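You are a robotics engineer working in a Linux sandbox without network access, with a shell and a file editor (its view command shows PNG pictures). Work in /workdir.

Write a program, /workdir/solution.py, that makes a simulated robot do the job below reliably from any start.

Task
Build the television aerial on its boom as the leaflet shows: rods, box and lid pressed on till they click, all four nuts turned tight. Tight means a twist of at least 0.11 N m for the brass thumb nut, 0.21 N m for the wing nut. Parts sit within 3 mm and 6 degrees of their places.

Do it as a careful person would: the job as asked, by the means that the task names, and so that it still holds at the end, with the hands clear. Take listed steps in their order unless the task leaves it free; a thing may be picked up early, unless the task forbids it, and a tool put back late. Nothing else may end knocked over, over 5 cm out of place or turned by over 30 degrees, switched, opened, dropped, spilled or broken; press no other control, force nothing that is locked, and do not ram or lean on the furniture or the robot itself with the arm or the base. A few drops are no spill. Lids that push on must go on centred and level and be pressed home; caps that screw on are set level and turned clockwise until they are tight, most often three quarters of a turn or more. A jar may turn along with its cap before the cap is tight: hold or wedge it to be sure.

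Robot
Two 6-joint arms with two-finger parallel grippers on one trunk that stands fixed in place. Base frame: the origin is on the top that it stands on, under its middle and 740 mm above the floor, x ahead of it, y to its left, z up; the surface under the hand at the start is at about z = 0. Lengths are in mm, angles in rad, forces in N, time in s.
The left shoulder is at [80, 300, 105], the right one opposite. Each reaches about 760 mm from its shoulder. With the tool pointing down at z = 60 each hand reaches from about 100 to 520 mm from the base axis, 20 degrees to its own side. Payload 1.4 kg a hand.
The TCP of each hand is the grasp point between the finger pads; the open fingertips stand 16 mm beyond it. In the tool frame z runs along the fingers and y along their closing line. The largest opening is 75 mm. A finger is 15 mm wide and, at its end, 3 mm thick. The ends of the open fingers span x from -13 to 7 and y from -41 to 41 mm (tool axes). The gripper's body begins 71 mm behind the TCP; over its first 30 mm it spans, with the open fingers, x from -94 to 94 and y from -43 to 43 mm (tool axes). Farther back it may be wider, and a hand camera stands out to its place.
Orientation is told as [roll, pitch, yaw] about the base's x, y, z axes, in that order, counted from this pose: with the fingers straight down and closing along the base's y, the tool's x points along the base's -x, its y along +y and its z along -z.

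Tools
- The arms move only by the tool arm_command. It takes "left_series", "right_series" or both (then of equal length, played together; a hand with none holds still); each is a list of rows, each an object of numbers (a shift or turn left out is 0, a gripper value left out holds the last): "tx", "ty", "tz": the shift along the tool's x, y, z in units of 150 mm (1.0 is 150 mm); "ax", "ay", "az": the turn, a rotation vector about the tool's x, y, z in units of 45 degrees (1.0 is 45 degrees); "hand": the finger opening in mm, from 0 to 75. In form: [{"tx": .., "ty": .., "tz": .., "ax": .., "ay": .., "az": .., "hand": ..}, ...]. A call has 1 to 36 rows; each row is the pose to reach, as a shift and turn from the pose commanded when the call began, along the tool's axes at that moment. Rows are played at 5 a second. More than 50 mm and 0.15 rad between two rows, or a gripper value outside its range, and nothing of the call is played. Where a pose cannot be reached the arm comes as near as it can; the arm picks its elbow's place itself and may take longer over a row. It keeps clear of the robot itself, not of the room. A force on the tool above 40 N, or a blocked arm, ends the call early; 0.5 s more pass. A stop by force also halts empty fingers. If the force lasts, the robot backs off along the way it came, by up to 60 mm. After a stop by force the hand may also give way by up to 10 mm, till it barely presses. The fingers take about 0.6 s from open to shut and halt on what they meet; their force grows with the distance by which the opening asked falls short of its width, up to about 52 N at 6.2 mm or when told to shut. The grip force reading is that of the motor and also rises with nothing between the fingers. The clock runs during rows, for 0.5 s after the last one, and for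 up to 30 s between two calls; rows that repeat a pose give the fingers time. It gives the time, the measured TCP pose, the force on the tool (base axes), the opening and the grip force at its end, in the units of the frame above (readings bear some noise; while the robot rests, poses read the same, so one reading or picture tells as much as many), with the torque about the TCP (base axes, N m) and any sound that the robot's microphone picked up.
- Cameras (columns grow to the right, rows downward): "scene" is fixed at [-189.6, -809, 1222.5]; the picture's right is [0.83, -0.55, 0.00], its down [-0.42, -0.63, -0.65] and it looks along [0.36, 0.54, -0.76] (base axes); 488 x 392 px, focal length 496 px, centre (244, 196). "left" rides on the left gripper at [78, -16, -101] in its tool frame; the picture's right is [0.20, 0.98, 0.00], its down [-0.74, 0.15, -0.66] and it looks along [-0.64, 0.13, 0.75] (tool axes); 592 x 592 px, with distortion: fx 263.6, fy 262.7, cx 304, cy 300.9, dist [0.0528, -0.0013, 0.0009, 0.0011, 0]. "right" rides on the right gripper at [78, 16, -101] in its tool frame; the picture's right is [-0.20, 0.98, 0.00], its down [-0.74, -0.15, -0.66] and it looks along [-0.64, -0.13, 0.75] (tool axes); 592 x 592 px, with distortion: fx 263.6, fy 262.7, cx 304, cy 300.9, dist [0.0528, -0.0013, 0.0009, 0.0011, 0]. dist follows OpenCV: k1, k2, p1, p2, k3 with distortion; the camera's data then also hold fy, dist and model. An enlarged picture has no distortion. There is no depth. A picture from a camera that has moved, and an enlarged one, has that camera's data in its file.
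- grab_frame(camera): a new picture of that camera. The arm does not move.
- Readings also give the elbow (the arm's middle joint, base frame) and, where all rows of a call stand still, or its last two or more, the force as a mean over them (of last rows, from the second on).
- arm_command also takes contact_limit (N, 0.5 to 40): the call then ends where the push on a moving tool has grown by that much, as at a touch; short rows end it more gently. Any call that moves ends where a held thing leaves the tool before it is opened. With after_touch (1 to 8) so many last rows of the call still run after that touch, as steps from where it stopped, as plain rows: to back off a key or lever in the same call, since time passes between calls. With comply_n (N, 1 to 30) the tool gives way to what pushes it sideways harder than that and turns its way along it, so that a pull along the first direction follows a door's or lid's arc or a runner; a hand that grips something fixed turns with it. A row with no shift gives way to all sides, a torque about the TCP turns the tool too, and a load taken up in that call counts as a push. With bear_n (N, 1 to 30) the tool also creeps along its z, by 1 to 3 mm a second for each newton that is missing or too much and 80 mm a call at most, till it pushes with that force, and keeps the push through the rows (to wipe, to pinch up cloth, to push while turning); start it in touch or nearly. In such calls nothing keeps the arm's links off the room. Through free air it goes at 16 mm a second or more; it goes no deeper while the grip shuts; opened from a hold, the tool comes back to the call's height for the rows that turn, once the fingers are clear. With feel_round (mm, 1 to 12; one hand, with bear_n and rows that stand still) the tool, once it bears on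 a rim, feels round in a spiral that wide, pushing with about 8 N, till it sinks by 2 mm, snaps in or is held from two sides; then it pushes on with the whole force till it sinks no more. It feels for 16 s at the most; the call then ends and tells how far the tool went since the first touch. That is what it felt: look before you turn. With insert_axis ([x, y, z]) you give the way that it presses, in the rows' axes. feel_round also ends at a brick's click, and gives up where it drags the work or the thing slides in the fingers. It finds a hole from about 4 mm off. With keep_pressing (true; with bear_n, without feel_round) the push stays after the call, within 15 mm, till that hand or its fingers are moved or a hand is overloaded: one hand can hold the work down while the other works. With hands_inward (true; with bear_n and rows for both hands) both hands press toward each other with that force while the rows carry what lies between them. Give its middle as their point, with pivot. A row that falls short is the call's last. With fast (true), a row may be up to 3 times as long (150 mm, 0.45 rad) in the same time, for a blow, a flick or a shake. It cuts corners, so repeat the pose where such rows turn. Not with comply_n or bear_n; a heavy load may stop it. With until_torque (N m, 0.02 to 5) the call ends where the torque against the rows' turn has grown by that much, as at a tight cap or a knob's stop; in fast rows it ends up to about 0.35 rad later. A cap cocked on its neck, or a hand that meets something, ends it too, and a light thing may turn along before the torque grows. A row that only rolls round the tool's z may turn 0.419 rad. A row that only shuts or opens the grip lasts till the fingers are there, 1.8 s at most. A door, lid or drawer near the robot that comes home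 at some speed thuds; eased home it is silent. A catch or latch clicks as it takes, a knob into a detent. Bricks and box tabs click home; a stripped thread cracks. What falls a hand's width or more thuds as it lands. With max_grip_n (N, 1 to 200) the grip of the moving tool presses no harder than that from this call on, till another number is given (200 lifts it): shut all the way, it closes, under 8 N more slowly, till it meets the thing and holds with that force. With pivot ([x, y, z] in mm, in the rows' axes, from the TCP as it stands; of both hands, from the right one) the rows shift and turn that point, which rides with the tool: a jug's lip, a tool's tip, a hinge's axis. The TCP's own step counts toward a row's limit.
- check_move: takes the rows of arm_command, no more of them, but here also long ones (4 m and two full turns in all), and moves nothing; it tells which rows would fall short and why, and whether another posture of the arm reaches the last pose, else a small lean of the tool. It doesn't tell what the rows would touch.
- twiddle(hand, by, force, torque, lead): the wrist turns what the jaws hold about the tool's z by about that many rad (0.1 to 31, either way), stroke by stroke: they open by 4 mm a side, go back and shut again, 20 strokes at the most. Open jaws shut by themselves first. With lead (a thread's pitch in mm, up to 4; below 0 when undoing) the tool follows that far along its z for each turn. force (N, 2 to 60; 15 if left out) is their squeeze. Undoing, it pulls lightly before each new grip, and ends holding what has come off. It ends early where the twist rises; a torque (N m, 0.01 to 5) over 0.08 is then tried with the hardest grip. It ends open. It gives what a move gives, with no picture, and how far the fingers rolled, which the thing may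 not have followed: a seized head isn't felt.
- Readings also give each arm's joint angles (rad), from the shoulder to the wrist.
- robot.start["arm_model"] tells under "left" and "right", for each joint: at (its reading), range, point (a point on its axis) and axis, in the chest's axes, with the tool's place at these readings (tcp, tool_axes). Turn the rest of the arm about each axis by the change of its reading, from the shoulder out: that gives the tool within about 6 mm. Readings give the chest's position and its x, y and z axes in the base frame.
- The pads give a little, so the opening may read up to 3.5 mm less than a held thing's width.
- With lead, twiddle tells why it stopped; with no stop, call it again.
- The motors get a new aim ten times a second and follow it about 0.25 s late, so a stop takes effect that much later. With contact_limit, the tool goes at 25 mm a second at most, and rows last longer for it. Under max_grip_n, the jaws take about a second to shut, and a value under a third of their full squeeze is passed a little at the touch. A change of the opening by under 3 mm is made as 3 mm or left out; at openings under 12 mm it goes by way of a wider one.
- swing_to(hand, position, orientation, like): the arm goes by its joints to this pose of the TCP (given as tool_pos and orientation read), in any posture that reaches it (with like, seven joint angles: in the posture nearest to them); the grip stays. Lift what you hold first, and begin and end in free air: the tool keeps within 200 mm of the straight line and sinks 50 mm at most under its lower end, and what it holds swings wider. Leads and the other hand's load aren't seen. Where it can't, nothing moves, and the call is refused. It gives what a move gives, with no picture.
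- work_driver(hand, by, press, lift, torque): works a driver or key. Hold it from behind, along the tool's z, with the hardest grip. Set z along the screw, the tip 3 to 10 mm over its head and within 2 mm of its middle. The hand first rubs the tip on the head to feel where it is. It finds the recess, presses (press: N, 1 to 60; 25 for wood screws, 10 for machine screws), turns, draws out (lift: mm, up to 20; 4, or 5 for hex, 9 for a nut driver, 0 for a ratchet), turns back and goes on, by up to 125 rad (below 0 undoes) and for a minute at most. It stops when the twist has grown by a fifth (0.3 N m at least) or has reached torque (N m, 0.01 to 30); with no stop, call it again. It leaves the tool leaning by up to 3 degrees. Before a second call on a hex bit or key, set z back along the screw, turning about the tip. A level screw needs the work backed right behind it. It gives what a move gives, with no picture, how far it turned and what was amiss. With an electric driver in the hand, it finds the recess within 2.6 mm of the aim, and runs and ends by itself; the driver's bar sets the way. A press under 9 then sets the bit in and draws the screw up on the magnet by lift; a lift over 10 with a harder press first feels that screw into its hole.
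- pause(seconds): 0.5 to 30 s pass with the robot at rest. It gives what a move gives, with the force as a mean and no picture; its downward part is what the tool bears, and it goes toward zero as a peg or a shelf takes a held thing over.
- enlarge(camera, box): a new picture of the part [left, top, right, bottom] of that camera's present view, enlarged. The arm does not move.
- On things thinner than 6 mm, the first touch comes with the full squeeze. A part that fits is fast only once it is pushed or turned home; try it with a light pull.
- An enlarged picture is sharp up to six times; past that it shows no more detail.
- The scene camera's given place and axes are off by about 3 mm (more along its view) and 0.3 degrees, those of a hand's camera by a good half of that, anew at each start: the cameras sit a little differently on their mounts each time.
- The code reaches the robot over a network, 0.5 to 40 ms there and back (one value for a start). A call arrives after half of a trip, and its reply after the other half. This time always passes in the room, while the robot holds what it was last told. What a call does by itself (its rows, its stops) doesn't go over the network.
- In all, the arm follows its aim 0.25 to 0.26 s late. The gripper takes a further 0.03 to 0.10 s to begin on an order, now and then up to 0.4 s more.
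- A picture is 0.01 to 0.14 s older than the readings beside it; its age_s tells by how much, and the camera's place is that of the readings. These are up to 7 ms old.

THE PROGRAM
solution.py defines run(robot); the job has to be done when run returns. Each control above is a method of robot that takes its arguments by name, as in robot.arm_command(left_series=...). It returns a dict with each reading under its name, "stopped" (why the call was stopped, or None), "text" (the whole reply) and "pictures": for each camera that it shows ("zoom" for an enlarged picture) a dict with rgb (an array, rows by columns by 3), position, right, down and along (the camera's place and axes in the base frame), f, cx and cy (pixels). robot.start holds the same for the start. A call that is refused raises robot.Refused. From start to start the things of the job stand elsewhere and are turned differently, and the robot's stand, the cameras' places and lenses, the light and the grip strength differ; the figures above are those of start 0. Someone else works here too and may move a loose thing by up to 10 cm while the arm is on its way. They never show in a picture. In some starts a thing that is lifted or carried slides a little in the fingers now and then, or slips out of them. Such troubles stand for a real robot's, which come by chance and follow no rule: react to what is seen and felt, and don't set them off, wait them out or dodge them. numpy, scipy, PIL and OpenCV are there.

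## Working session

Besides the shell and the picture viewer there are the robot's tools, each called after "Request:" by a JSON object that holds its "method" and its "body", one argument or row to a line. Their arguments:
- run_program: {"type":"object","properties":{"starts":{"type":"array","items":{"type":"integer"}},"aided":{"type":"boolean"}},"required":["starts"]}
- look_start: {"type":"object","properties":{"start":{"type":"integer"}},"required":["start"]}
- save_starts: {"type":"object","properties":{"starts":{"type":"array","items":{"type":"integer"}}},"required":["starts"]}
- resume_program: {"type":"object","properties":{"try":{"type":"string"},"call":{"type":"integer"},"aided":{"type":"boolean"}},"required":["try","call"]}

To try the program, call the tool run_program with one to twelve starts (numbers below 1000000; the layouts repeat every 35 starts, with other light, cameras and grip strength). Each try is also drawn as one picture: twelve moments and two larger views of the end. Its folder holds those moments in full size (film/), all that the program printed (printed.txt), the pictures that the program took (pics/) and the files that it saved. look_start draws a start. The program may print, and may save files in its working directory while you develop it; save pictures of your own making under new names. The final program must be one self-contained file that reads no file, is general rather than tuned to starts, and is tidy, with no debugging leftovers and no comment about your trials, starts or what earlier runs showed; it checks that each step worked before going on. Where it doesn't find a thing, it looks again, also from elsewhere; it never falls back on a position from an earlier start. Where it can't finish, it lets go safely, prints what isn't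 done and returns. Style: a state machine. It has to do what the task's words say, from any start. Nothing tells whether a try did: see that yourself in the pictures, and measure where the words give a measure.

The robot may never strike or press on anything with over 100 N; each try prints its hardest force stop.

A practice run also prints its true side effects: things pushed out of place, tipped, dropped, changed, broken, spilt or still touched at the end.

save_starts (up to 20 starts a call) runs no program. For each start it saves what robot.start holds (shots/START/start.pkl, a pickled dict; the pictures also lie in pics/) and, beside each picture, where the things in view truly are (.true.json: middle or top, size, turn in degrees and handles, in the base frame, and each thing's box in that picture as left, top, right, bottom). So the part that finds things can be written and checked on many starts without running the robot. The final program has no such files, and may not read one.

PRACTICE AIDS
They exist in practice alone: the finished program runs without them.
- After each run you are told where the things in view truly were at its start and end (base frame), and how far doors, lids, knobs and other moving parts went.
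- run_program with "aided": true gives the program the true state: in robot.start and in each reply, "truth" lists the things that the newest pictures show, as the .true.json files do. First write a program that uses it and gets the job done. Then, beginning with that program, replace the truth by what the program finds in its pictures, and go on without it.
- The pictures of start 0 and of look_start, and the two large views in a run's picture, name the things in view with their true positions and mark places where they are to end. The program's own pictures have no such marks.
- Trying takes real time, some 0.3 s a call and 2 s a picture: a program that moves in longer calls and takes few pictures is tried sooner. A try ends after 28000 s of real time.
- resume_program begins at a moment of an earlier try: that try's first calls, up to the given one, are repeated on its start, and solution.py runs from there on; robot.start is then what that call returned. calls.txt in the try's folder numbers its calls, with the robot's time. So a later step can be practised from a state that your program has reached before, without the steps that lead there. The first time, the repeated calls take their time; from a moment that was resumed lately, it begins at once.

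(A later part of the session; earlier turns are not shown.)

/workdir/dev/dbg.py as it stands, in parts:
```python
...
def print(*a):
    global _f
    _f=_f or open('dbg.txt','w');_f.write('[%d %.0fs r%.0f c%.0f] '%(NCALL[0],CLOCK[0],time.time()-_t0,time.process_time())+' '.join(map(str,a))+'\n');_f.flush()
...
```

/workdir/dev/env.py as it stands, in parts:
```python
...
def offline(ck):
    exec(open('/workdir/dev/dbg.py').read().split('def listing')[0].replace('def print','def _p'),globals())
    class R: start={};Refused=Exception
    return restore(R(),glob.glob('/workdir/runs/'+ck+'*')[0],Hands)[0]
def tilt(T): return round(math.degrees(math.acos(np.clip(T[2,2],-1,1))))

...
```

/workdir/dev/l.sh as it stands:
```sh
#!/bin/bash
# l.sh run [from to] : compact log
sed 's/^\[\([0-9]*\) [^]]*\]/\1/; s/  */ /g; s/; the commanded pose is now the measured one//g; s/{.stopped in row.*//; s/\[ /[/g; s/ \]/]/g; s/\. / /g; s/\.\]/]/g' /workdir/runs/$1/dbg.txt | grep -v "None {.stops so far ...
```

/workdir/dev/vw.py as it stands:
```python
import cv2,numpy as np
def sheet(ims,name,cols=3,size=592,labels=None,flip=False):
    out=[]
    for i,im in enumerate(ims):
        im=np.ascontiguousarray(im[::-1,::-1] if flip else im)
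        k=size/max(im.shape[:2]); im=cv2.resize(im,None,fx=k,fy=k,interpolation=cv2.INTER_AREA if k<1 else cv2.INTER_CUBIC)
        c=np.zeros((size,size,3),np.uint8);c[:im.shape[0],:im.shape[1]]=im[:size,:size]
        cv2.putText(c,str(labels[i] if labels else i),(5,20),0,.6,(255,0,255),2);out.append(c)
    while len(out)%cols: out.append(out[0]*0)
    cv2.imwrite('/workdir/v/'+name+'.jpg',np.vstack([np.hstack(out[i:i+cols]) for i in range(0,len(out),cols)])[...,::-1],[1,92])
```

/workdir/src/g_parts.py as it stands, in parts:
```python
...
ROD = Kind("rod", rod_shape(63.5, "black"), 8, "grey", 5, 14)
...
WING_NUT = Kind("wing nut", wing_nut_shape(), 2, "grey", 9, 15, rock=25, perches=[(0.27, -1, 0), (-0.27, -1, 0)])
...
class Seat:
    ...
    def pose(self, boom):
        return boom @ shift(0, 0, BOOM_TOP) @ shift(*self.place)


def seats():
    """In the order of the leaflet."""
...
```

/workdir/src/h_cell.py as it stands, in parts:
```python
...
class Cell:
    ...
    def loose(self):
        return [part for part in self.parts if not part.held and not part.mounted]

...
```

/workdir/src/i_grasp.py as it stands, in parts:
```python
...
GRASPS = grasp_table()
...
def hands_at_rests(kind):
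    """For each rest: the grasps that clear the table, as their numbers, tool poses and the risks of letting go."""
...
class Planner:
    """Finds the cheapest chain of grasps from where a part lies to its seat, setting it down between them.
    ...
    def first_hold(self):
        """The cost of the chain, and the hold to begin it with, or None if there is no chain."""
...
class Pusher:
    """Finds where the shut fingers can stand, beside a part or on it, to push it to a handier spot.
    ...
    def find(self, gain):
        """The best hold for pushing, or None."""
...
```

```bash
cd /workdir; tail -5 runs/046_start39/printed.txt | cut -c1-300; W=200 dev/l.sh 046_start39 230 | tail -12; ls runs/046_start39 | grep -v jpg | tail -8; echo; W=170 dev/l.sh 046_start7 1860 | grep -v "^[0-9]* look\|hold.follow\|settled" | head -90
```

```text
230 look 0.89 [-0 0.1 -2.9 0.3 3.7 0] guide 0.7 [0.5 -1.3 0] off [-2.6 2.8 32 -3.9 0.3 -0.1] T[326, 60, 93] 90 4
232 look 0.86 [-0 0.1 -3 0.3 3.8 0] guide 0.64 [-1.2 -0.3 0] off [2.3 -0.4 26.3 -0.3 -0.1 0.2] T[331, 56, 88] 90 1
236 look 0.88 [0 0.2 -3 0.4 3.8 0] guide 0.59 [-1.7 0.2 0] off [0 -0.1 25.1 0.1 0.5 0.2] T[328, 57, 86] 90 1
238 look 0.9 [0 0.1 -3 0.3 3.8 0] guide 0.69 [-1.8 0.3 0] off [-0.2 0.2 18.6 0.8 1.4 0.2] T[328, 57, 80] 90 1
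240 look 0.79 [0 0 -3.1 0.2 3.9 0] guide 0.59 [-0.7 -0.2 0] off [0.5 1.2 -0.1 0 -0.2 -0] T[329, 58, 61] 90 1
240 > release strap
242 > check_seat strap
243 at_seat [-0.1 1.6 1.3 -0 -0.2 0.1] [0.79, 0.59, 0.69, 0.93]
243 > tick_off strap
243 true T[329, 58, 61] 90 0
243 > choose strap
243 chain wing nut [372 -156 6] tilt 109 cost 5.88 right w 30 z [0.44 -0.23 -0.87] 
ck0243_choose_strap.pkl
dbg.txt
film
film.png
pics
printed.txt
solution.py
start.pkl

1862 ! arm_command None {'the right tool went since the first touch': [0.1, 0.3, 0.0]}
1863 FELT 18s [-2.2, -0.7, 5.8] anchor moved [-0.3 -0.62 0.37] [-1 -0.6 -0.6] True
1864 MISS [0.4 -0.6] (1, 1)
1877 ! arm_command stopped in row 3 (right hand): the held thing left the tool {'the right tool went since the first touch': [0.0, -0.1, 0.4], 'stopped in row 3 (right ha
1878 FELT 10s [-4.2, -0.7, -1.9] anchor moved [0.23 0.05 -0.04] [0 -0.7 0.8] True
1879 held rod False [0.48] G [0.4 2.4 -4.3 5.7 7.6 -0.2] gap 8.0
1880 MISS [-1.1 0.8] (1, 1)
1881 fit: a move with the rod was stopped: it is gone
1881 > recover rod
1884 > check_seat rod
1887 at_seat [0.9 0.3 -1.2 7.6 -3 -3.2] [0.56, 0.76, 0.73, 0.56]
1887 > choose rod
1887 chain rod [328 -241 35] tilt 8 cost 0.00 right w 16 z [0.06 0.13 -0.99] M
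1887 > approach rod
1890 refind rod 0.69 moved [-0.31 -2.76 2.61 -7.02 1 0.1] vs rest [21.41 0.46 -2.18]
1890 > pick rod
1899 held rod True [0.63, 0.61] G [1.5 0.6 0.6 0.8 -0.3 -0] gap 15.4
1899 > fit rod
1905 held rod False [0.45] G [1.4 0.8 0.5 1.2 -0.3 -0] gap 15.4
1909 held rod False [0.45] G [1.5 0.9 0.5 1.6 -0.2 0] gap 15.4
1912 held rod False [0.49] G [1.5 0.9 0.5 1.7 -0.2 0] gap 15.4
1915 > press rod
1927 pressed False p [322.7 -241.2 53.6] F [-1 0 -1.3] aim-m [-0 -1 -11 -6 3 1] gap 15.4
1927 press: the rod has not clicked
1927 > recover rod
1928 > recover_load rod
1930 > put_down rod
1930 dest ([340.0, -375.0, 11.0], 0)
1937 true T[336, -376, 14] -92 180
1937 > choose rod
1937 chain rod [340 -375 16] tilt 0 cost 0.00 right w 16 z [0 0 -1] M
1937 > approach rod
1940 refind rod 0.51 moved [-0.21 -1.38 -0.02 -0.25 0.14 -2.66] vs rest [-0.02 -0.25 0.15]
1940 notice +rod[334 -376 13] 0.71
1940 > look_round rod
1940 > choose rod
1940 chain rod [334 -376 11] tilt 178 cost inf
1940 pull False ('right', array([307., -392., 15]), array([0 , -0.01, -1]), 'way', array([52., 30., 0]), np.float64(0.25))
1940 > approach rod
1943 refind rod 0.85 moved [0.09 0.73 -0.21 0.15 -0.46 0.42] vs rest [0.04 -0.32 0.65]
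1943 > push rod
1948 > look_round rod
1951 notice +rod[373 -374 11] 0.64
1951 > choose rod
1951 chain rod [373 -374 11] tilt 179 cost inf
1951 pull False ('right', array([380., -347., 15]), array([0.03, -0.02, -1]), 'way', array([-9., -34., 0]), np.float64(0.29))
1951 > approach rod
1954 refind rod 0.77 moved [-0.49 0.89 0.19 -0.6 0.23 -0.18] vs rest [0.28 -0.77 0.72]
1954 > push rod
1959 > look_round rod
1962 notice +rod[363 -385 12] 0.62
1962 > choose rod
1962 chain rod [363 -385 11] tilt 179 cost inf
1962 pull False ('right', array([371., -418., 20]), array([0.04, 0.01, -1]), 'way', array([-9., 34., 0]), np.float64(0.31))
1962 > approach rod
1965 refind rod 0.84 moved [0.55 2.06 0.51 0.32 -0 0.36] vs rest [0.58 0.26 0.34]
1965 > push rod
1970 > look_round rod
1973 notice +rod[348 -365 12] 0.73
1973 > choose rod
1973 chain rod [348 -365 11] tilt 179 cost inf
1973 pull False ('right', array([369., -343., 16]), array([0.09, 0.01, -1]), 'way', array([-64., -64., 0]), np.float64(0.28))
1973 > approach rod
1976 refind rod 0.84 moved [-0.05 -0.47 0.33 0.22 0.33 -0.09] vs rest [0.47 0.56 0.88]
1976 > push rod
1981 > look_round rod
1984 notice +rod[329 -413 11] 0.62
1984 > choose rod
1984 chain rod [329 -413 11] tilt 179 cost inf
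1984 pull False ('right', array([347., -430., 15]), array([0.02, -0.04, -1]), 'way', array([-64., 64., 0]), np.float64(0.29))
1984 > approach rod
1987 refind rod 0.8 moved [-1.09 0.06 1.02 0.23 0.66 -0.53] vs rest [1.03 0.1 0.57]
1987 > push rod
1992 > look_round rod
1995 notice +rod[281 -359 12] 0.71
1995 > choose rod
1995 chain rod [281 -359 11] tilt 179 cost inf
1995 pull False ('right', array([275., -338., 15]), array([0.07, -0.02, -1]), 'way', array([16., -58., 0]), np.float64(0.28))
1995 > approach rod
1998 refind rod 0.84 moved [-0.06 -1.09 1.44 0.02 0.09 -0.32] vs rest [1.57 -0.54 0.46]
1998 > push rod
2003 > look_round rod
2006 notice +rod[300 -396 12] 0.68
2006 > choose rod
2006 chain rod [300 -396 11] tilt 179 cost inf
2006 pull False ('right', array([329., -387., 15]), array([0.09, -0.05, -0.99]), 'way', array([-34., -9., 0]), np.float64(0.28))
2006 > approach rod
2009 refind rod 0.85 moved [-0.83 -3.33 1.45 0.19 0.71 -0.66] vs rest [1.59 -0.43 0.78]
2009 > push rod
2014 > look_round rod
```

```bash
cd /workdir; export OMP_NUM_THREADS=1 OPENBLAS_NUM_THREADS=1; cat > dev/t91.py <<'EOF'
from env import *
import resource
cell=offline('046_start39/ck0243_choose');S=seats()[2]
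for p in [p for p in cell.loose() if p.kind is WING_NUT]:
    c,h=Planner(cell,p,S).first_hold();print(p.core,c,resource.getrusage(0).ru_maxrss/1e3)
    for b in (False,True):
        t=time.time();h=Pusher(cell,p,b).find(0.2);print(h and h.way,time.time()-t,resource.getrusage(0).ru_maxrss/1e3)
print([ (tilt(r)) for r in ROD.rests])
for n,(rest,cols) in enumerate(zip(ROD.rests,hands_at_rests(ROD))):
    print(tilt(rest),sorted(set((GRASPS[ROD][i].width,int(round(math.degrees(math.atan2(GRASPS[ROD][i].pose[1,2],-GRASPS[ROD][i].pose[2,2])))),round(float(r),1)) for i,r in zip(cols[0],cols[2]) if GRASPS[ROD][i].width==24)))
EOF
python dev/t91.py; free -m | head -2;  W=150 dev/l.sh 046_start7 1645 1862 | grep -v "hold.follow\|settled" | grep -v "^[0-9]* look" | head -60
```

```text
[ 505.38 -217.93    3.33] inf 191.012
None 0.02809929847717285 191.012
None 0.0392758846282959 191.012
[ 371.74 -156.13    5.94] 5.880939702946312 312.892
[ 45.   -77.94   0.  ] 3.1307666301727295 803.212
[ 45.   -77.94   0.  ] 10.750776529312134 1781.632
[0, 90, 180]
0 [(24, -60, 2.4), (24, -53, 0.1), (24, -48, 0.0), (24, -43, 0.0), (24, -38, 0.0), (24, 38, 0.0), (24, 43, 0.0), (24, 48, 0.1), (24, 53, 2.3), (24, 60, 2.4)]
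90 [(24, -120, 0.0), (24, -75, 0.0), (24, -60, 0.0), (24, -53, 0.0), (24, -48, 2.1), (24, -43, 2.2), (24, -38, 2.3), (24, 38, 2.1), (24, 43, 0.0), (24, 48, 0.0), (24, 53, 0.0), (24, 60, 0.0), (24, 75, 0.0), (24, 120, 0.0)]
180 [(24, -120, 2.5), (24, 120, 2.5)]
               total        used        free      shared  buff/cache   available
Mem:            3984         480        3357          13         401        3504
1650 held rod True [0.22, 0.85] G [2.9 -8.4 2.9 -23.2 -0.6 40.4] gap 34.6
1650 > put_down rod
1650 dest ([399.0, -432.0, 8.0], 90)
1652 ! arm_command stopped in row 8 (right hand): the held thing left the tool 
1652 put_down: the right arm was stopped on its way: stopped in row 8 (right hand): the held thing left the tool
1652 > recover rod
1656 > look_round rod
1659 notice +unknown thing[728 -263 8] 0.00
1662 notice +rod[674 -236 5] 0.59 -unknown thing[728 -263 8]
1662 > choose rod
1662 chain rod [585 -379 8] tilt 89 cost 3.93 right w 6 z [0.47 -0.14 -0.87] 
1662 > approach rod
1665 refind rod 0.74 moved [-0.41 1.66 -3.94 -0.37 -0.13 -1.97] vs rest [-3.81 -0.1 0.39]
1665 > pick rod
1676 held rod True [0.91, 0.88] G [-0.5 -0.4 0.8 -0.9 -0.1 0] gap 4.8
1676 > put_down rod
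1676 dest ([415.0, -365.0, 8.0], 90)
1683 true T[416, -363, 8] 91 90
1683 > choose rod
1683 chain rod [415 -360 8] tilt 90 cost 1.62 right w 24 z [0 -0.73 -0.68] 
1683 > approach rod
1686 refind rod 0.74 moved [-1.75 -1.66 -0.37 0.06 1.01 0.93] vs rest [-0.37 0.05 1.01]
1686 > pick rod
1697 held rod True [0.8, 0.79] G [2.1 -0.2 -0.3 0.1 0.8 -0.2] gap 23.0
1697 > put_down rod
1697 dest ([415.0, -360.0, 11.0], 0)
1704 true T[418, -359, 14] 90 0
1704 > choose rod
1704 chain rod [415 -360 16] tilt 0 cost 0.00 right w 16 z [0 0 -1] M
1704 > approach rod
1707 refind rod 0.83 moved [1.37 1.42 -0.99 -0.34 0.48 -0.04] vs rest [-0.99 -0.34 0.48]
1707 > pick rod
1713 held rod True [0.76, 0.78] G [0.9 0.2 0.1 0.4 0.3 -0] gap 15.4
1713 > fit rod
1727 > press rod
1732 ! arm_command None {'heard': 'snap'}
1733 pressed True snap p [327.6 -197.3 49.8] F [-1.6 -0.2 -0.7] aim-m [0 1 -10 13 5 -1] gap 15.4
1733 > release rod
1735 > check_seat rod
1736 at_seat [0.1 0.4 -0.2 0.2 0.2 -0.3] [0.72, 0.68, 0.73, 0.81]
1736 > tick_off rod
1736 true T[330, -198, 34] 90 0
1736 > choose rod
1736 chain rod [674 -236 11] tilt 179 cost inf
1736 pull False ('right', array([675., -236., 36]), array([0.67, 0.57, -0.48]), 'way', array([-78., -45., 0]), np.float64(3.75))
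1736 > approach rod
1739 refind rod 0.72 moved [0.63 6.18 -5.2 0.63 -0.22 1.28] vs rest [-5.06 0.98 0.54]
1739 > push rod
1744 > look_round rod
1747 notice +rod[600 -272 8] 0.66
1747 > choose rod
1747 chain rod [600 -272 11] tilt 178 cost inf
1747 pull False ('right', array([625., -267., 28]), array([0.39, 0.33, -0.86]), 'way', array([-87., -23., 0]), np.float64(0.92))
1747 > approach rod
1750 refind rod 0.74 moved [1.29 -5.07 -4.1 -0.51 0.52 -1.23] vs rest [-3.89 0.59 0.51]
1750 > push rod
1755 > look_round rod
1758 notice +rod[514 -289 9] 0.68
1758 > choose rod
1758 chain rod [514 -289 11] tilt 179 cost inf
```

```bash
cd /workdir; sed -n '/^def rod_shape/,/^$/p;/^def clip/,/^$/p' src/b_shapes.py; for s in 13 37 40 51 7; do for n in $(grep -E "left the tool|it is gone|passed its limit|does not show" runs/046_start$s/dbg.txt | grep -v ' ! ' | sed 's/^\[\([0-9]*\) .*/\1/'); do echo "-- $s $n"; W=150 dev/l.sh 046_start$s $((n-22)) $((n+12)) | grep -E "chain|held|dest|notice|: |true|at_seat" | grep -v " ! " | tail -7; done; done
```

```text
def clip(half, tone, outside=12.0, top=0.0):
    """The two legs that go astride the boom, and the peg between them."""
    legs = [prism([(s * 7.8, top), (s * outside, top), (s * outside, -11), (s * 9.3, -11), (s * 7.8, -8)], 1, (-half, half), tone)
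            for s in (1, -1)]
    return [*legs, tube((0, 0, 1), (0, 0, -4.9), 2.4, tone, ends=False), tube((0, 0, -4.9), (0, 0, -6), 2.4, tone, end_radius=1.2)]

def rod_shape(half, tone):
    items = [box((-11.75, 11.75), (-7.8, 7.8), (0, 16), tone, 1.45), *clip(7.9, tone, 11.8, 1.4)]
    for s in (1, -1):
        items += [weighted(0.2, tube((s * 11, 0, 4.6), (s * (half - 2.9), 0, 4.6), GLEAM, "metal", ends=False)),
                  weighted(1.5, tube((s * (half - 2.9), 0, 4.6), (s * (half + 2.9), 0, 4.6), 3.1, tone))]
    return Shape(*items)

-- 13 625
607 dest ([390.0, 360.0, 11.0], 0)
614 true T[389, 360, 19] 121 0
614 chain box base [390 360 16] tilt 0 cost 0.00 left w 35.6 z [0 0 -1] M
623 held box base True [0.93, 0.92] G [1.1 -3.1 1.6 -5.6 0.3 0.1] gap 38.8
625 fit: the left arm was stopped on its way: stopped in row 5 (left hand): the held thing left the tool
631 notice +box base[408 357 15] 0.77
631 chain box base [408 357 16] tilt 132 cost 7.36 left w 23.6 z [0.01 0.04 -1] 
-- 13 1412
1399 true T[168, -32, 8] 90 90
1399 chain rod [165 -30 8] tilt 90 cost 1.73 left w 24 z [0 -0.73 -0.68] 
1410 held rod True [0.8, 0.8] G [0.5 0.3 -0.4 0.2 -0.4 0] gap 22.9
1410 dest ([120.0, 60.0, 11.0], 0)
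1412 put_down: the left arm was stopped on its way: stopped in row 14 (left hand): the held thing left the tool
1418 notice +rod[119 31 11] 0.61
1418 chain rod [119 31 8] tilt 90 cost 1.68 right w 24 z [-0.51 0.53 -0.68] 
-- 37 1746
1731 true T[330, -62, 34] -91 0
1731 chain rod [219 -366 8] tilt 90 cost 3.66 right w 24 z [0.46 0.4 -0.79] 
1740 held rod True [0.21, 0.87] G [3.8 -8 2.9 -24.4 -1.2 35.4] gap 34.6
1740 dest ([302.0, -374.0, 8.0], 90)
1746 put_down: a move with the rod was stopped: stopped in row 6 (right hand): the held thing left the tool
1749 held rod False [0.14] G [3.9 -8 3.2 -24.8 -1.9 35.1] gap 4.6
1750 held rod False [0.24, 0.23, 0.17, 0.22] G [3.9 -8 3.2 -24.8 -1.9 35.1] gap 4.6
-- 40 2248
2247 held rod False [0.15, 0.21] G [-0.9 -1.8 1.4 -26.1 -0.4 32.9] gap 34.9
2248 held rod False [0.28, 0.23, 0.22, 0.18] G [-0.9 -1.8 1.4 -26.1 -0.4 32.9] gap 34.9
2248 pick: the rod does not show in the hand
2250 held rod False [0.21] G [-0.9 -1.8 1.4 -26.1 -0.4 32.9] gap 34.9
2251 held rod False [0.22, 0.23, 0.24, 0.18] G [-0.9 -1.8 1.4 -26.1 -0.4 32.9] gap 34.9
2257 notice +rod[613 -488 9] 0.70
2257 chain rod [613 -488 8] tilt 89 cost 6.67 right w 6 z [0.41 0.28 -0.87] 
-- 51 294
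289 held wing nut True [0.91, 0.91] G [-0 -0 -0.8 -0.3 -0.4 -0.1] gap 29.1
289 dest ([115.0, -75.0, 2.0], 18)
294 put_down: a move with the wing nut was stopped: stopped in row 4 (right hand): the force on the tool passed its limit at 40 N (the readings are fr
297 dest ([165.0, -135.0, 2.0], 18)
305 true T[227, 33, 9] -131 0
305 chain wing nut [163 -134 9] tilt 0 cost 0.32 left w 30 z [0 0 -1] M
-- 7 1652
1636 notice -unknown thing[519 -162 8]
1650 held rod True [0.22, 0.85] G [2.9 -8.4 2.9 -23.2 -0.6 40.4] gap 34.6
1650 dest ([399.0, -432.0, 8.0], 90)
1652 put_down: the right arm was stopped on its way: stopped in row 8 (right hand): the held thing left the tool
1659 notice +unknown thing[728 -263 8] 0.00
1662 notice +rod[674 -236 5] 0.59 -unknown thing[728 -263 8]
1662 chain rod [585 -379 8] tilt 89 cost 3.93 right w 6 z [0.47 -0.14 -0.87] 
-- 7 1881
1879 held rod False [0.48] G [0.4 2.4 -4.3 5.7 7.6 -0.2] gap 8.0
1881 fit: a move with the rod was stopped: it is gone
1887 at_seat [0.9 0.3 -1.2 7.6 -3 -3.2] [0.56, 0.76, 0.73, 0.56]
1887 chain rod [328 -241 35] tilt 8 cost 0.00 right w 16 z [0.06 0.13 -0.99] M
```

```bash
cd /workdir; wc -l src/*.py; ls; cat dev/mr.py; cat dev/t91.py
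```

```text
   229 src/a_geom.py
   151 src/b_shapes.py
   277 src/c_vision.py
   323 src/d_arm.py
   152 src/e_room.py
   139 src/f_calib.py
   221 src/g_parts.py
   271 src/h_cell.py
   395 src/i_grasp.py
   211 src/j_hands.py
   160 src/k_mount.py
   114 src/l_screw.py
   261 src/z_job.py
  2904 total
dev
pics
runs
shots
solution.py
src
src_bak1
src_bak2
src_bak3
src_bak4
src_bak5
start0
summary.py
v
def run(robot):
    robot=Spy(robot)
    if SPOIL and int(robot.start["left_tool_pos"][0]*10)%2: spoil()
    try:
        if CK: job,state=resume(robot)
        else: job=Job(robot);state=job.set_up
        job.run(state)
    except Exception:
        print(traceback.format_exc());raise
    _print('done',sum(s.done for s in job.seats),'of 19; cpu %.0f'%time.process_time())
SPOIL=True
from env import *
import resource
cell=offline('046_start39/ck0243_choose');S=seats()[2]
for p in [p for p in cell.loose() if p.kind is WING_NUT]:
    c,h=Planner(cell,p,S).first_hold();print(p.core,c,resource.getrusage(0).ru_maxrss/1e3)
    for b in (False,True):
        t=time.time();h=Pusher(cell,p,b).find(0.2);print(h and h.way,time.time()-t,resource.getrusage(0).ru_maxrss/1e3)
print([ (tilt(r)) for r in ROD.rests])
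for n,(rest,cols) in enumerate(zip(ROD.rests,hands_at_rests(ROD))):
    print(tilt(rest),sorted(set((GRASPS[ROD][i].width,int(round(math.degrees(math.atan2(GRASPS[ROD][i].pose[1,2],-GRASPS[ROD][i].pose[2,2])))),round(float(r),1)) for i,r in zip(cols[0],cols[2]) if GRASPS[ROD][i].width==24)))
```

```bash
cd /workdir; cat src/i_grasp.py
```

```text
# ---------------------------------------------------------------------------
# Grasps, and chains of them that bring a part from where it lies to its seat
# ---------------------------------------------------------------------------

SLACK = 7.0                                  # between each open finger and the part
HOVER = 55.0                                 # how far behind a grasp the hand stops to look


@dataclass(eq=False)
class Grasp:
    pose: np.ndarray        # the tool, in the part's frame
    width: float
    cost: float             # 0 for a sure grasp
    mounts: bool = False    # whether the part can be put in its seat with it


def closing_axes(axis, angle):
    """Tool axes that close along this axis, pointing down (or along y) and then turned about it."""
    way = rot(axis * angle * DEG) @ (Y if axis[2] else -Z)
    return np.array([cross(axis, way), axis, way]).T


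def pinches(axis, width, spot, beyond, angles, cost=0.0, mounts=False):
    """Grasps whose fingertips reach so far beyond a spot, from these directions (degrees)."""
    return [Grasp(pose(spot, closing_axes(axis, angle)) @ shift(0, 0, beyond - TIP), width,
                  cost + mounts * abs(angle) / 60, mounts) for angle in angles]


def scoops(rest, axis, width, spot, tilts, cost=0.0):
    """Grasps of a spot that lies so low that the fingertips have to go right down to the table."""
    grasps, tips = [], fingers(width).points
    for sign, tilt in itertools.product((1, -1), tilts):
        R = closing_axes(unit(sign * (rest[:3, :3] @ axis) * (1, 1, 0)), tilt)
        heights = tips @ R[2]
        foot = np.average(tips @ R.T, 0, np.exp(heights.min() - heights))
        grasps.append(Grasp(inv(rest) @ pose((*(carry(rest, spot) - foot)[:2], 0.3 - heights.min()), R), width, cost))
    return grasps


def span(kind, G, margin=0.5):
    """How far to either side of the tool the part reaches, where the fingers pass."""
    x, y, z = carry(inv(G), kind.fine_skin).T
    between = y[(z < TIP + margin) & (x < 5.7 + margin) & (x > 0.9 * (z - TIP) - 5.1 - margin)]
    return np.abs(between).max(initial=0)


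def rod_grasps(half):
    around = np.arange(0, 360, 15)
    grasps = pinches(Y, 16, (0, 0, 8), 3, (-30, -20, -10, 0, 10, 20, 30), mounts=True)
    grasps += pinches(Y, 16, (0, 0, 8), 4, (-45, 45), 0.3)
    grasps += pinches(X, 24, (0, 0, 5), -3.5, [s * a for s in (1, -1) for a in (38, 43, 48, 53, 128, 135, 142)], 0.2)
    for s in (1, -1):
        grasps += pinches(X * s, 24, (0, 0, 15.5), 3, around[4:9], 0.4) + pinches(X * s, 24, (0, 0, -5.5), 3, around[16:21], 0.4)
        for axis, x in itertools.product((Y, Z), (26, half - 16)):
            grasps += pinches(axis, 6, (s * x, 0, 5), 4, [a for a in around if abs(math.cos(a * DEG)) > 0.65], 0.5 + x / 100)
    return grasps


def grasp_table():
    upright, tilted, around = (-30, -20, -10, 0, 10, 20, 30), (-48, -40, 40, 48), np.arange(0, 360, 15)
    table = {
        ROD: rod_grasps(64), REFLECTOR: rod_grasps(115),
        BLOCK: pinches(X, 18, (0, 0, 7), 4, upright, mounts=True) + pinches(X, 18, (0, 0, 7), 3, (150, 180, 210), 0.3)
        + [g for y in (26, -26) for axis, width in ((X, 20), (Z, 22))
           for g in pinches(axis, width, (0, y, 11), 5, (*around, -50, 50), 0.5)]
        + [g for y in (26, -26) for g in pinches(X, 20, (0, y, 16), 4, (-52, -48, 48, 52), 0.8)]
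        + pinches(Y, 72, (0, 0, 11), 4, around, 2),
        STRAP: pinches(X, 18, (0, 0, 14), 6, upright, mounts=True) + pinches(X, 18, (0, 0, 14), 5, tilted, 0.2)
        + pinches(X, 18, (0, 0, 12), 2, (150, 180, 210), 0.3) + pinches(Y, 72, (0, 0, 2), 4, around, 2),
        WING_NUT: pinches(X, 30, (0, 0, 17.5), 3.5, (0,), mounts=True) + pinches(X, 30, (0, 0, 17.5), 4, around, 0.3)
        + [g for rest in WING_NUT.rests[1:] for g in scoops(rest, X, 30, (0, 0, 17.5), (-47, -44, -30, -15, 0, 15, 30, 36, 38), 0.3)],
        BASE: pinches(Y, 35.6, (0, 0, 7), 2.6, (-8, 0, 8), mounts=True) + pinches(Y, 43, (0, 0, 1.5), 5, around, 0.5)
        + pinches(X, 47.8, (0, 0, 17), 3, around, 1) + pinches(X, 23.6, (0, 0, -7), 3, around, 1),
        DIPOLE: [g for s in (1, -1) for g in pinches(Y * s, 13.8, (0, 0, 22), 5, upright, mounts=True)
                 + pinches(Y * s, 13.8, (0, 0, 22), 5, tilted, 0.3) + pinches(X * s, 23.6, (0, 0, 23), 5, around, 0.5)
                 + pinches(X * s, 23.6, (0, 0, 4), 3, around, 0.8)],
        BOARD: pinches(Y, 14.4, (0, 0, 7), 2.5, (-20, -10, 0, 10, 20), mounts=True)
        + pinches(Y, 14.4, (0, 0, 8), 2, (-48, -40, -30, 30, 40, 48), 0.4) + pinches(X, 12, (0, 0, 8), 2, upright + tilted, 0.4)
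        + pinches(X, 58, (0, 0, 1), 4, around, 1) + pinches(Y, 22, (0, 0, 1), 4, around, 1),
        THUMB_NUT: pinches(X, 14, (0, 0, 17), 6.5, (0,), mounts=True) + pinches(X, 14, (0, 0, 9), 3, (*around, -40, 40), 0.3),
        LID: pinches(Y, 43, (0, 0, 30), 2.5, (0,), mounts=True) + pinches(Y, 43, (0, 0, 20), 5, around, 0.3)
        + pinches(Z, 35, (0, 0, 17.5), -8, around, 0.5)}
    return {kind: [g for g in grasps if 0 < span(kind, g.pose) < g.width / 2 + 0.6] for kind, grasps in table.items()}


GRASPS = grasp_table()


def opening_for(width):
    return min(75, round(width + 2 * SLACK))


def awkwardness(margin):
    """The cost of a posture with this margin to the joints' ends."""
    return np.where(margin > 0.004, np.clip(1 - margin / 0.15, 0, 1) ** 2, np.inf)


def from_above(T, rise=30.0, back=HOVER):
    """The poses that a hand passes as it comes to T along itself, and leaves upward."""
    return np.array([T, T @ shift(0, 0, -15), T @ shift(0, 0, -back), shift(0, 0, rise) @ T])


def from_the_side(T):
    """The poses that a hand passes as it comes to T and leaves it along itself."""
    return np.array([T @ shift(0, 0, -back) for back in (0, 8, 16, 28, 40, HOVER)])


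def access_cost(around, poses, opening):
    """How awkward it is to take the open hand through these poses, with the camera's view free at the first."""
    q, margin = around.arm.solve(poses)
    cost = awkwardness(margin.min(0))
    able = np.isfinite(cost)
    tips = around.tight.clearance(hand_points(opening)[0], poses[:, able]).min(0)
    bulk = around.bulk_clearance(q[:, able], poses[:, able], opening).min(0)
    blind = around.tight.clearance(np.linspace((70, 0, -102), (8, 0, -4), 14), poses[0, able]) < 0
    cost[able] += np.where((tips > 0) & (bulk > 3), np.clip(1 - bulk / 14, 0, 1) ** 2 + blind, np.inf)
    return cost


def setting_down(kind, rest, G, width, lenient=False):
    """The pose in which a part that is held so can be let go to settle at a rest, and the risk of that.

    The part is tilted about the closing line if the hand would meet the table otherwise; leniently, also raised a little."""
    tips, body = hand_points(opening_for(width))
    rock = (kind.rock if rest is kind.rests[0] else 0.001) + 3.1 * DEG * lenient
    axis, tilts = (rest @ G)[:3, 1], sorted(np.arange(-45, 46, 3) * DEG, key=abs)
    least, most = -kind.leeway(rest, -axis) - 3.1 * DEG * lenient, kind.leeway(rest, axis) + 3.1 * DEG * lenient
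    for bold, drop, tilt in itertools.product((False, True), (0, 1.5, 3.5) if lenient else (0,), tilts):
        if (abs(tilt) > rock and least < tilt < most) if bold else abs(tilt) <= rock:
            P = turn(axis, tilt) @ rest
            P[2, 3] += drop - kind.underside(P)
            if carry(P @ G, tips)[:, 2].min() > 0 and carry(P @ G, body)[:, 2].min() > 5:
                return P, 2 * (abs(tilt) + 0.1 * drop + bold)
    return None, 0.0


@functools.lru_cache(None)
def hands_at_rests(kind):
    """For each rest: the grasps that clear the table, as their numbers, tool poses and the risks of letting go."""
    table = []
    for rest in kind.steady_rests:
        rows = []
        for (i, grasp), twin in itertools.product(enumerate(GRASPS[kind]), kind.twins[::1 + len(kind.twins) // 8]):
            P, risk = setting_down(kind, rest, twin @ grasp.pose, grasp.width)
            if P is not None:
                rows.append((i, P @ twin @ grasp.pose, risk))
        table.append([np.array(column) for column in zip(*rows)])
    return table


@dataclass
class Hold:
    """One way to put a hand round a part."""
    arm: Arm
    grasp: Grasp            # None for shut fingers that push the part
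    tool: np.ndarray
    opening: int
    cost: float
    way: np.ndarray = None  # along which they push it
    off: np.ndarray = None  # along which they come and go

    @property
    def hover(self):
        """Where the hand stops to look."""
        return self.tool @ shift(0, 0, -HOVER) if self.grasp else pose(self.off) @ self.tool @ shift(0, 0, -20)

    def follow(self, part, P):
        """The part has been found at a new pose: move the hold with it, but not into the table."""
        part.pose, self.tool = P, P @ inv(part.pose) @ self.tool
        floor = np.clip(part.kind.underside(P), -3 * self.arm.height_doubt, 3)
        self.tool[2, 3] += max(0.0, floor + 0.3 - carry(self.tool, hand_points(self.opening)[0])[:, 2].min())


class Planner:
    """Finds the cheapest chain of grasps from where a part lies to its seat, setting it down between them.

    A table of costs has a column for each arm and grasp.  The costs at the places for setting down
    are first guessed from the arms' reach, and worked out in full where a chain makes use of them."""
    REGRASP = 1.2
    SKEWS = [(yaw, side) for yaw in (0, 15, -15, 30, -30, 42, -42) for side in (0, 10, -10)]

    def __init__(self, cell, part, seat):
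        self.cell, self.part, self.kind, self.seat = cell, part, part.kind, seat
        self.grasps = GRASPS[part.kind]
        self.around = [cell.obstacles(arm, part) for arm in cell.arms]
        self.own = np.tile([grasp.cost for grasp in self.grasps], 2)
        self.last = self.row(self.holds(seat.pose(cell.boom), [grasp.mounts for grasp in self.grasps], self.SKEWS[:1],
                                        functools.partial(from_above, rise=seat.entry + 8, back=20)))
        self.places, self.checked = [], set()
        self.put = self.take = np.zeros((0, len(self.own)))

    def row(self, holds):
        return np.array([holds[column].cost if column in holds else np.inf for column in range(len(self.own))])

    def best_holds(self, numbers, tools, widths, costs, access=from_above):
        """Of these tool poses, the best for each arm and grasp."""
        holds, openings = {}, np.array([opening_for(width) for width in widths])
        costs = costs + self.cell.mistrust(tools)
        for (k, around), opening in itertools.product(enumerate(self.around), np.unique(openings).tolist()):
            chosen = np.flatnonzero(openings == opening)
            stretch = np.maximum(np.linalg.norm(tools[chosen, :2, 3] - around.arm.base[:2], axis=1) - 510, 0) / 70
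            for j, cost in zip(chosen, access_cost(around, access(tools[chosen]), opening) + costs[chosen] + stretch):
                column = k * len(self.grasps) + numbers[j]
                if cost < (holds[column].cost if column in holds else np.inf):
                    holds[column] = Hold(around.arm, self.grasps[numbers[j]], tools[j], opening, cost)
        return holds

    def holds(self, P, allowed, skews, access=from_above):
        """The holds of the part at a pose.  A hand that comes askew squares the part as it shuts."""
        options = []
        for i, twin in itertools.product(np.flatnonzero(allowed), self.kind.twins):
            grasp = self.grasps[i]
            T = P @ twin @ grasp.pose
            pinch, level_way = carry(T, (0, 0, TIP - 4)), unit(cross(T[:3, 1], Z))
            for yaw, side in skews if T[2, 2] < -0.5 else ():
                tool = pose(pinch, rot(Z * yaw * DEG) @ rot(level_way * side * DEG)) @ pose(-pinch) @ T
                options.append((i, tool, abs(yaw) / 25 + abs(side) / 12))
        if not options:
            return {}
        numbers, tools, costs = (np.array(column) for column in zip(*options))
        able = np.max([around.arm.solve(tools)[1] for around in self.around], axis=0) > 0
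        able &= (tools[:, 2, :3] @ hand_points(20)[1].T).min(1) + tools[:, 2, 3] > 0
        widths = np.array([max(self.grasps[i].width, 2 * span(self.kind, inv(P) @ T) if cost and ok else 0)
                           for i, T, cost, ok in zip(numbers, tools, costs, able)])
        able &= (widths < 58) | (costs == 0)
        widths = np.where(costs > 0, 4 * np.ceil(widths / 4), widths)
        return self.best_holds(numbers[able], tools[able], widths[able], costs[able], access)

    def free_spots(self):
        """Roomy spots of the table, within easy reach."""
        heights = self.around[0].tight
        room = cv2.distanceTransform((heights.cells[::5, ::5] == 0).astype(np.uint8), cv2.DIST_L2, 3) * 5
        xy = np.stack(np.mgrid[:room.shape[0], :room.shape[1]], -1) * 5 + heights.CORNER
        reach = np.min([np.abs(np.linalg.norm(xy - arm.base[:2], axis=2) - 290) for arm in self.cell.arms], axis=0)
        (near, _), (right, left) = WORK_AREA
        x, y = np.moveaxis(xy - self.cell.boom[:2, 3], -1, 0)
        room = np.minimum(room, np.maximum(np.abs(x) - np.where(np.abs(y - 130) < 80, 130, 80), np.abs(y) - 300))
        merit = np.minimum(room, 80) * (reach < 125) * (x > near + 50) * (y > right + 50) * (y < left - 50) - reach / 8
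        for place in self.cell.failed_places:
            merit[np.linalg.norm(xy - place[:2, 3], axis=2) < 60] = 0
        spots = []
        while len(spots) < 12 and merit.max() > 20:
            spots.append(xy.reshape(-1, 2)[np.argmax(merit)])
            merit[np.linalg.norm(xy - spots[-1], axis=2) < 75] = 0
        return spots

    def add_places(self):
        """Add poses for setting the part down, with hopeful costs."""
        frames = [shift(*spot, 0) @ turn(Z, yaw * DEG) for spot in self.free_spots() for yaw in range(0, 360, 30)]
        for number, (rest, columns) in enumerate(zip(self.kind.rests, hands_at_rests(self.kind))):
            fits = [F for F in frames if self.around[0].loose.clearance(self.kind.skin, F @ rest) > -0.5]
            if not (columns and fits):
                continue
            numbers, tools, risks = columns
            T = np.array(fits)[:, None] @ tools
            put, take = np.full((2, len(fits), len(self.own)), np.inf)
            for k, around in enumerate(self.around):
                costs = awkwardness(around.arm.solve(T @ shift(0, 0, -HOVER / 2))[1])
                for j, column in enumerate(k * len(self.grasps) + numbers):
                    put[:, column] = np.minimum(put[:, column], costs[:, j] + risks[j])
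                    take[:, column] = np.minimum(take[:, column], costs[:, j] + (np.inf if risks[j] else 0))
            ends = np.array([self.part.core, self.seat.pose(self.cell.boom)[:3, 3]])
            self.places += [(F, number, np.linalg.norm(ends - F[:3, 3], axis=1).sum() / 1500) for F in fits]
            self.put, self.take = np.r_[self.put, put], np.r_[self.take, take]

    def check(self, index):
        """Work out the costs at one place in full."""
        frame, number, _ = self.places[index]
        numbers, tools, risks = hands_at_rests(self.kind)[number]
        widths = np.array([self.grasps[i].width for i in numbers])
        self.put[index] = self.row(self.best_holds(numbers, frame @ tools, widths, risks))
        self.take[index] = np.where(np.isfinite(self.take[index]), self.put[index], np.inf)
        self.checked.add(index)

    def values(self):
        """The cost of the rest of the chain: from each hold, and from each place."""
        held, fixed = self.last, self.REGRASP + np.array([place[2] for place in self.places])
        for _ in range(4):
            lying = fixed + (self.take + self.own + held).min(1)
            held = np.minimum(self.last, (self.put + lying[:, None]).min(0, initial=np.inf))
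        return held, lying

    def chain(self, first):
        """The cheapest chain that begins with these costs: its cost, its first column, and its places."""
        while True:
            held, lying = self.values()
            column = start = np.argmin(first + held)
            cost, places = first[start] + held[start], []
            while np.isfinite(cost) and held[column] < self.last[column] and len(places) < 5:
                places.append(np.argmin(self.put[:, column] + lying))
                column = np.argmin(self.take[places[-1]] + self.own + held)
            if self.checked.issuperset(places):
                return cost, start, places
            for index in set(places) - self.checked:
                self.check(index)

    def first_hold(self):
        """The cost of the chain, and the hold to begin it with, or None if there is no chain."""
        best = (math.inf, None)
        for skews, enough in ((self.SKEWS[:1], self.REGRASP), (self.SKEWS[:1], 4.4), (self.SKEWS, math.inf)):
            if enough > self.REGRASP and not self.places:
                self.add_places()
            holds = self.holds(self.part.pose, np.ones(len(self.grasps)), skews)
            cost, column, _ = self.chain(self.row(holds) + self.own)
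            if cost < best[0]:
                best = cost, holds[column]
            if best[0] < enough:
                break
        return best

    def destination(self, arm, G, width, opening):
        """Where best to set down the part, which is held so: the part's pose there, or None."""
        if not self.places:
            self.add_places()
        around = self.around[self.cell.arms.index(arm)]
        frames, numbers = np.array([place[0] for place in self.places]), np.array([place[1] for place in self.places])
        costs, poses = np.full(len(frames), np.inf), frames.copy()
        for (number, rest), twin in itertools.product(enumerate(self.kind.steady_rests), self.kind.twins):
            P, risk = setting_down(self.kind, rest, twin @ G, width, True)
            if P is not None:
                chosen = np.flatnonzero(numbers == number)
                tools = frames[chosen] @ P @ twin @ G
                cost = access_cost(around, from_above(tools), opening) + risk
                better = chosen[cost < costs[chosen]]
                poses[better], costs[chosen] = frames[better] @ P @ twin, np.minimum(costs[chosen], cost)
        while True:
            total = costs + self.values()[1]
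            best = np.argmin(total)
            if best in self.checked or total[best] == np.inf:
                return poses[best] if total[best] < np.inf else None
            self.check(best)


class Pusher:
    """Finds where the shut fingers can stand, beside a part or on it, to push it to a handier spot.

    They come from above, or else from the side and under what covers the part."""

    def __init__(self, cell, part, beneath):
        self.cell, self.part, self.beneath, self.dice = cell, part, beneath, np.random.default_rng(len(cell.looks))
        self.balance, self.skin = carry(part.pose, part.kind.balance) * (1, 1, 0), carry(part.pose, part.kind.skin)
        self.access = from_the_side if beneath else from_above
        self.around = [cell.obstacles(arm, part, Hollows if beneath else Heights) for arm in cell.arms]
        self.crowd = cell.obstacles(cell.arms[0], part).loose
        self.body, self.wide_body = (Heights(solids_of(part.kind.shape, part.pose), margin) for margin in (1, 5))
        self.tips = hand_points(0)[0][hand_points(0)[0][:, 2] > -25]

    def badness(self, way):
        """Of the spot that this way leads to: for being far, near or crowded."""
        far = min(norm(self.balance + way - arm.base) for arm in self.cell.arms)
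        rings = np.vstack([circle(self.balance + way, Z, self.part.kind.spread + r) for r in (3, 16, 35)])
        return max(far - 450, 200 - far, 0) / 60 + 4 * np.mean(self.crowd.above(rings) < 0)

    def ways(self, gain):
        """The free ways that lead to spots which are handier by this gain."""
        ways = [length * rot(Z * angle * DEG) @ X for angle in range(0, 360, 15) for length in (35, 60, 90)]
        return [way for way in ways if self.badness(way) < self.badness(0) - gain
                and self.around[0].tight.above(self.skin * (1, 1, 0) + np.linspace(15 * unit(way), way, 8)[:, None]).min() >= 0]

    def stands(self, around, count=3000):
        """Tool poses, drawn at random, at which the fingertips can be set down near the part; and their costs."""
        swing, lean, roll = self.dice.uniform((-1, 0, -1.9), (1, 1.1, 1.9), (count, 3)).T
        heading = math.atan2(*(self.balance - around.arm.base)[1::-1])
        T = np.tile(np.eye(4), (count, 1, 1))
        T[:, :3, :3] = turns_about(2, heading + swing) @ turns_about(1, -lean) @ turns_about(2, roll) @ DOWN
        T[:, :3, 3] = self.dice.choice(self.skin, count) + self.dice.normal(0, 9, (count, 3)) - TIP * T[:, :3, 2]
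        T[:, 2, 3] -= self.wide_body.clearance(self.tips, T) - 0.5
        costs = access_cost(around, self.access(T), 0) + lean / 2 + self.cell.mistrust(T)
        if self.beneath:
            costs[self.wide_body.clearance(self.tips, self.access(T)).min(0) < 0] = np.inf
        return T[costs < np.inf], costs[costs < np.inf]

    def slip_cost(self, T, way):
        """For the risk that the part does not follow: least where the fingers catch it in line with its middle."""
        ends = T[:, :3, 3] + TIP * T[:, :3, 2]
        depth = -self.body.clearance(self.tips, pose(18 * unit(way)) @ T)
        aside = np.abs((ends - self.balance) @ cross(Z, unit(way))) / (3 + 0.5 * self.part.kind.spread)
        return np.where(depth > 4, 6 / np.maximum(depth, 4), np.inf) + aside

    def find(self, gain):
        """The best hold for pushing, or None."""
        best, ways = None, self.ways(gain)
        for draws, around in itertools.product(range(25), self.around):
            if not ways or best and draws > 2:
                break
            T, costs = self.stands(around)
            for way in ways if len(T) else ():
                totals = costs + self.slip_cost(T, way) + self.badness(way)
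                few = [i for i in np.argsort(totals)[:12] if totals[i] < (best.cost if best else np.inf)]
                passed = np.concatenate([self.access(pose(share * way) @ T[few]) for share in (0.25, 0.5, 0.75, 1)])
                for i, cost in zip(few, access_cost(around, passed, 0)):
                    if totals[i] + cost < (best.cost if best else np.inf):
                        off = -35 * T[i, :3, 2] if self.beneath else max(25, self.skin[:, 2].max() + 8) * Z
                        best = Hold(around.arm, None, T[i], 0, totals[i] + cost, way, off)
        return best
```

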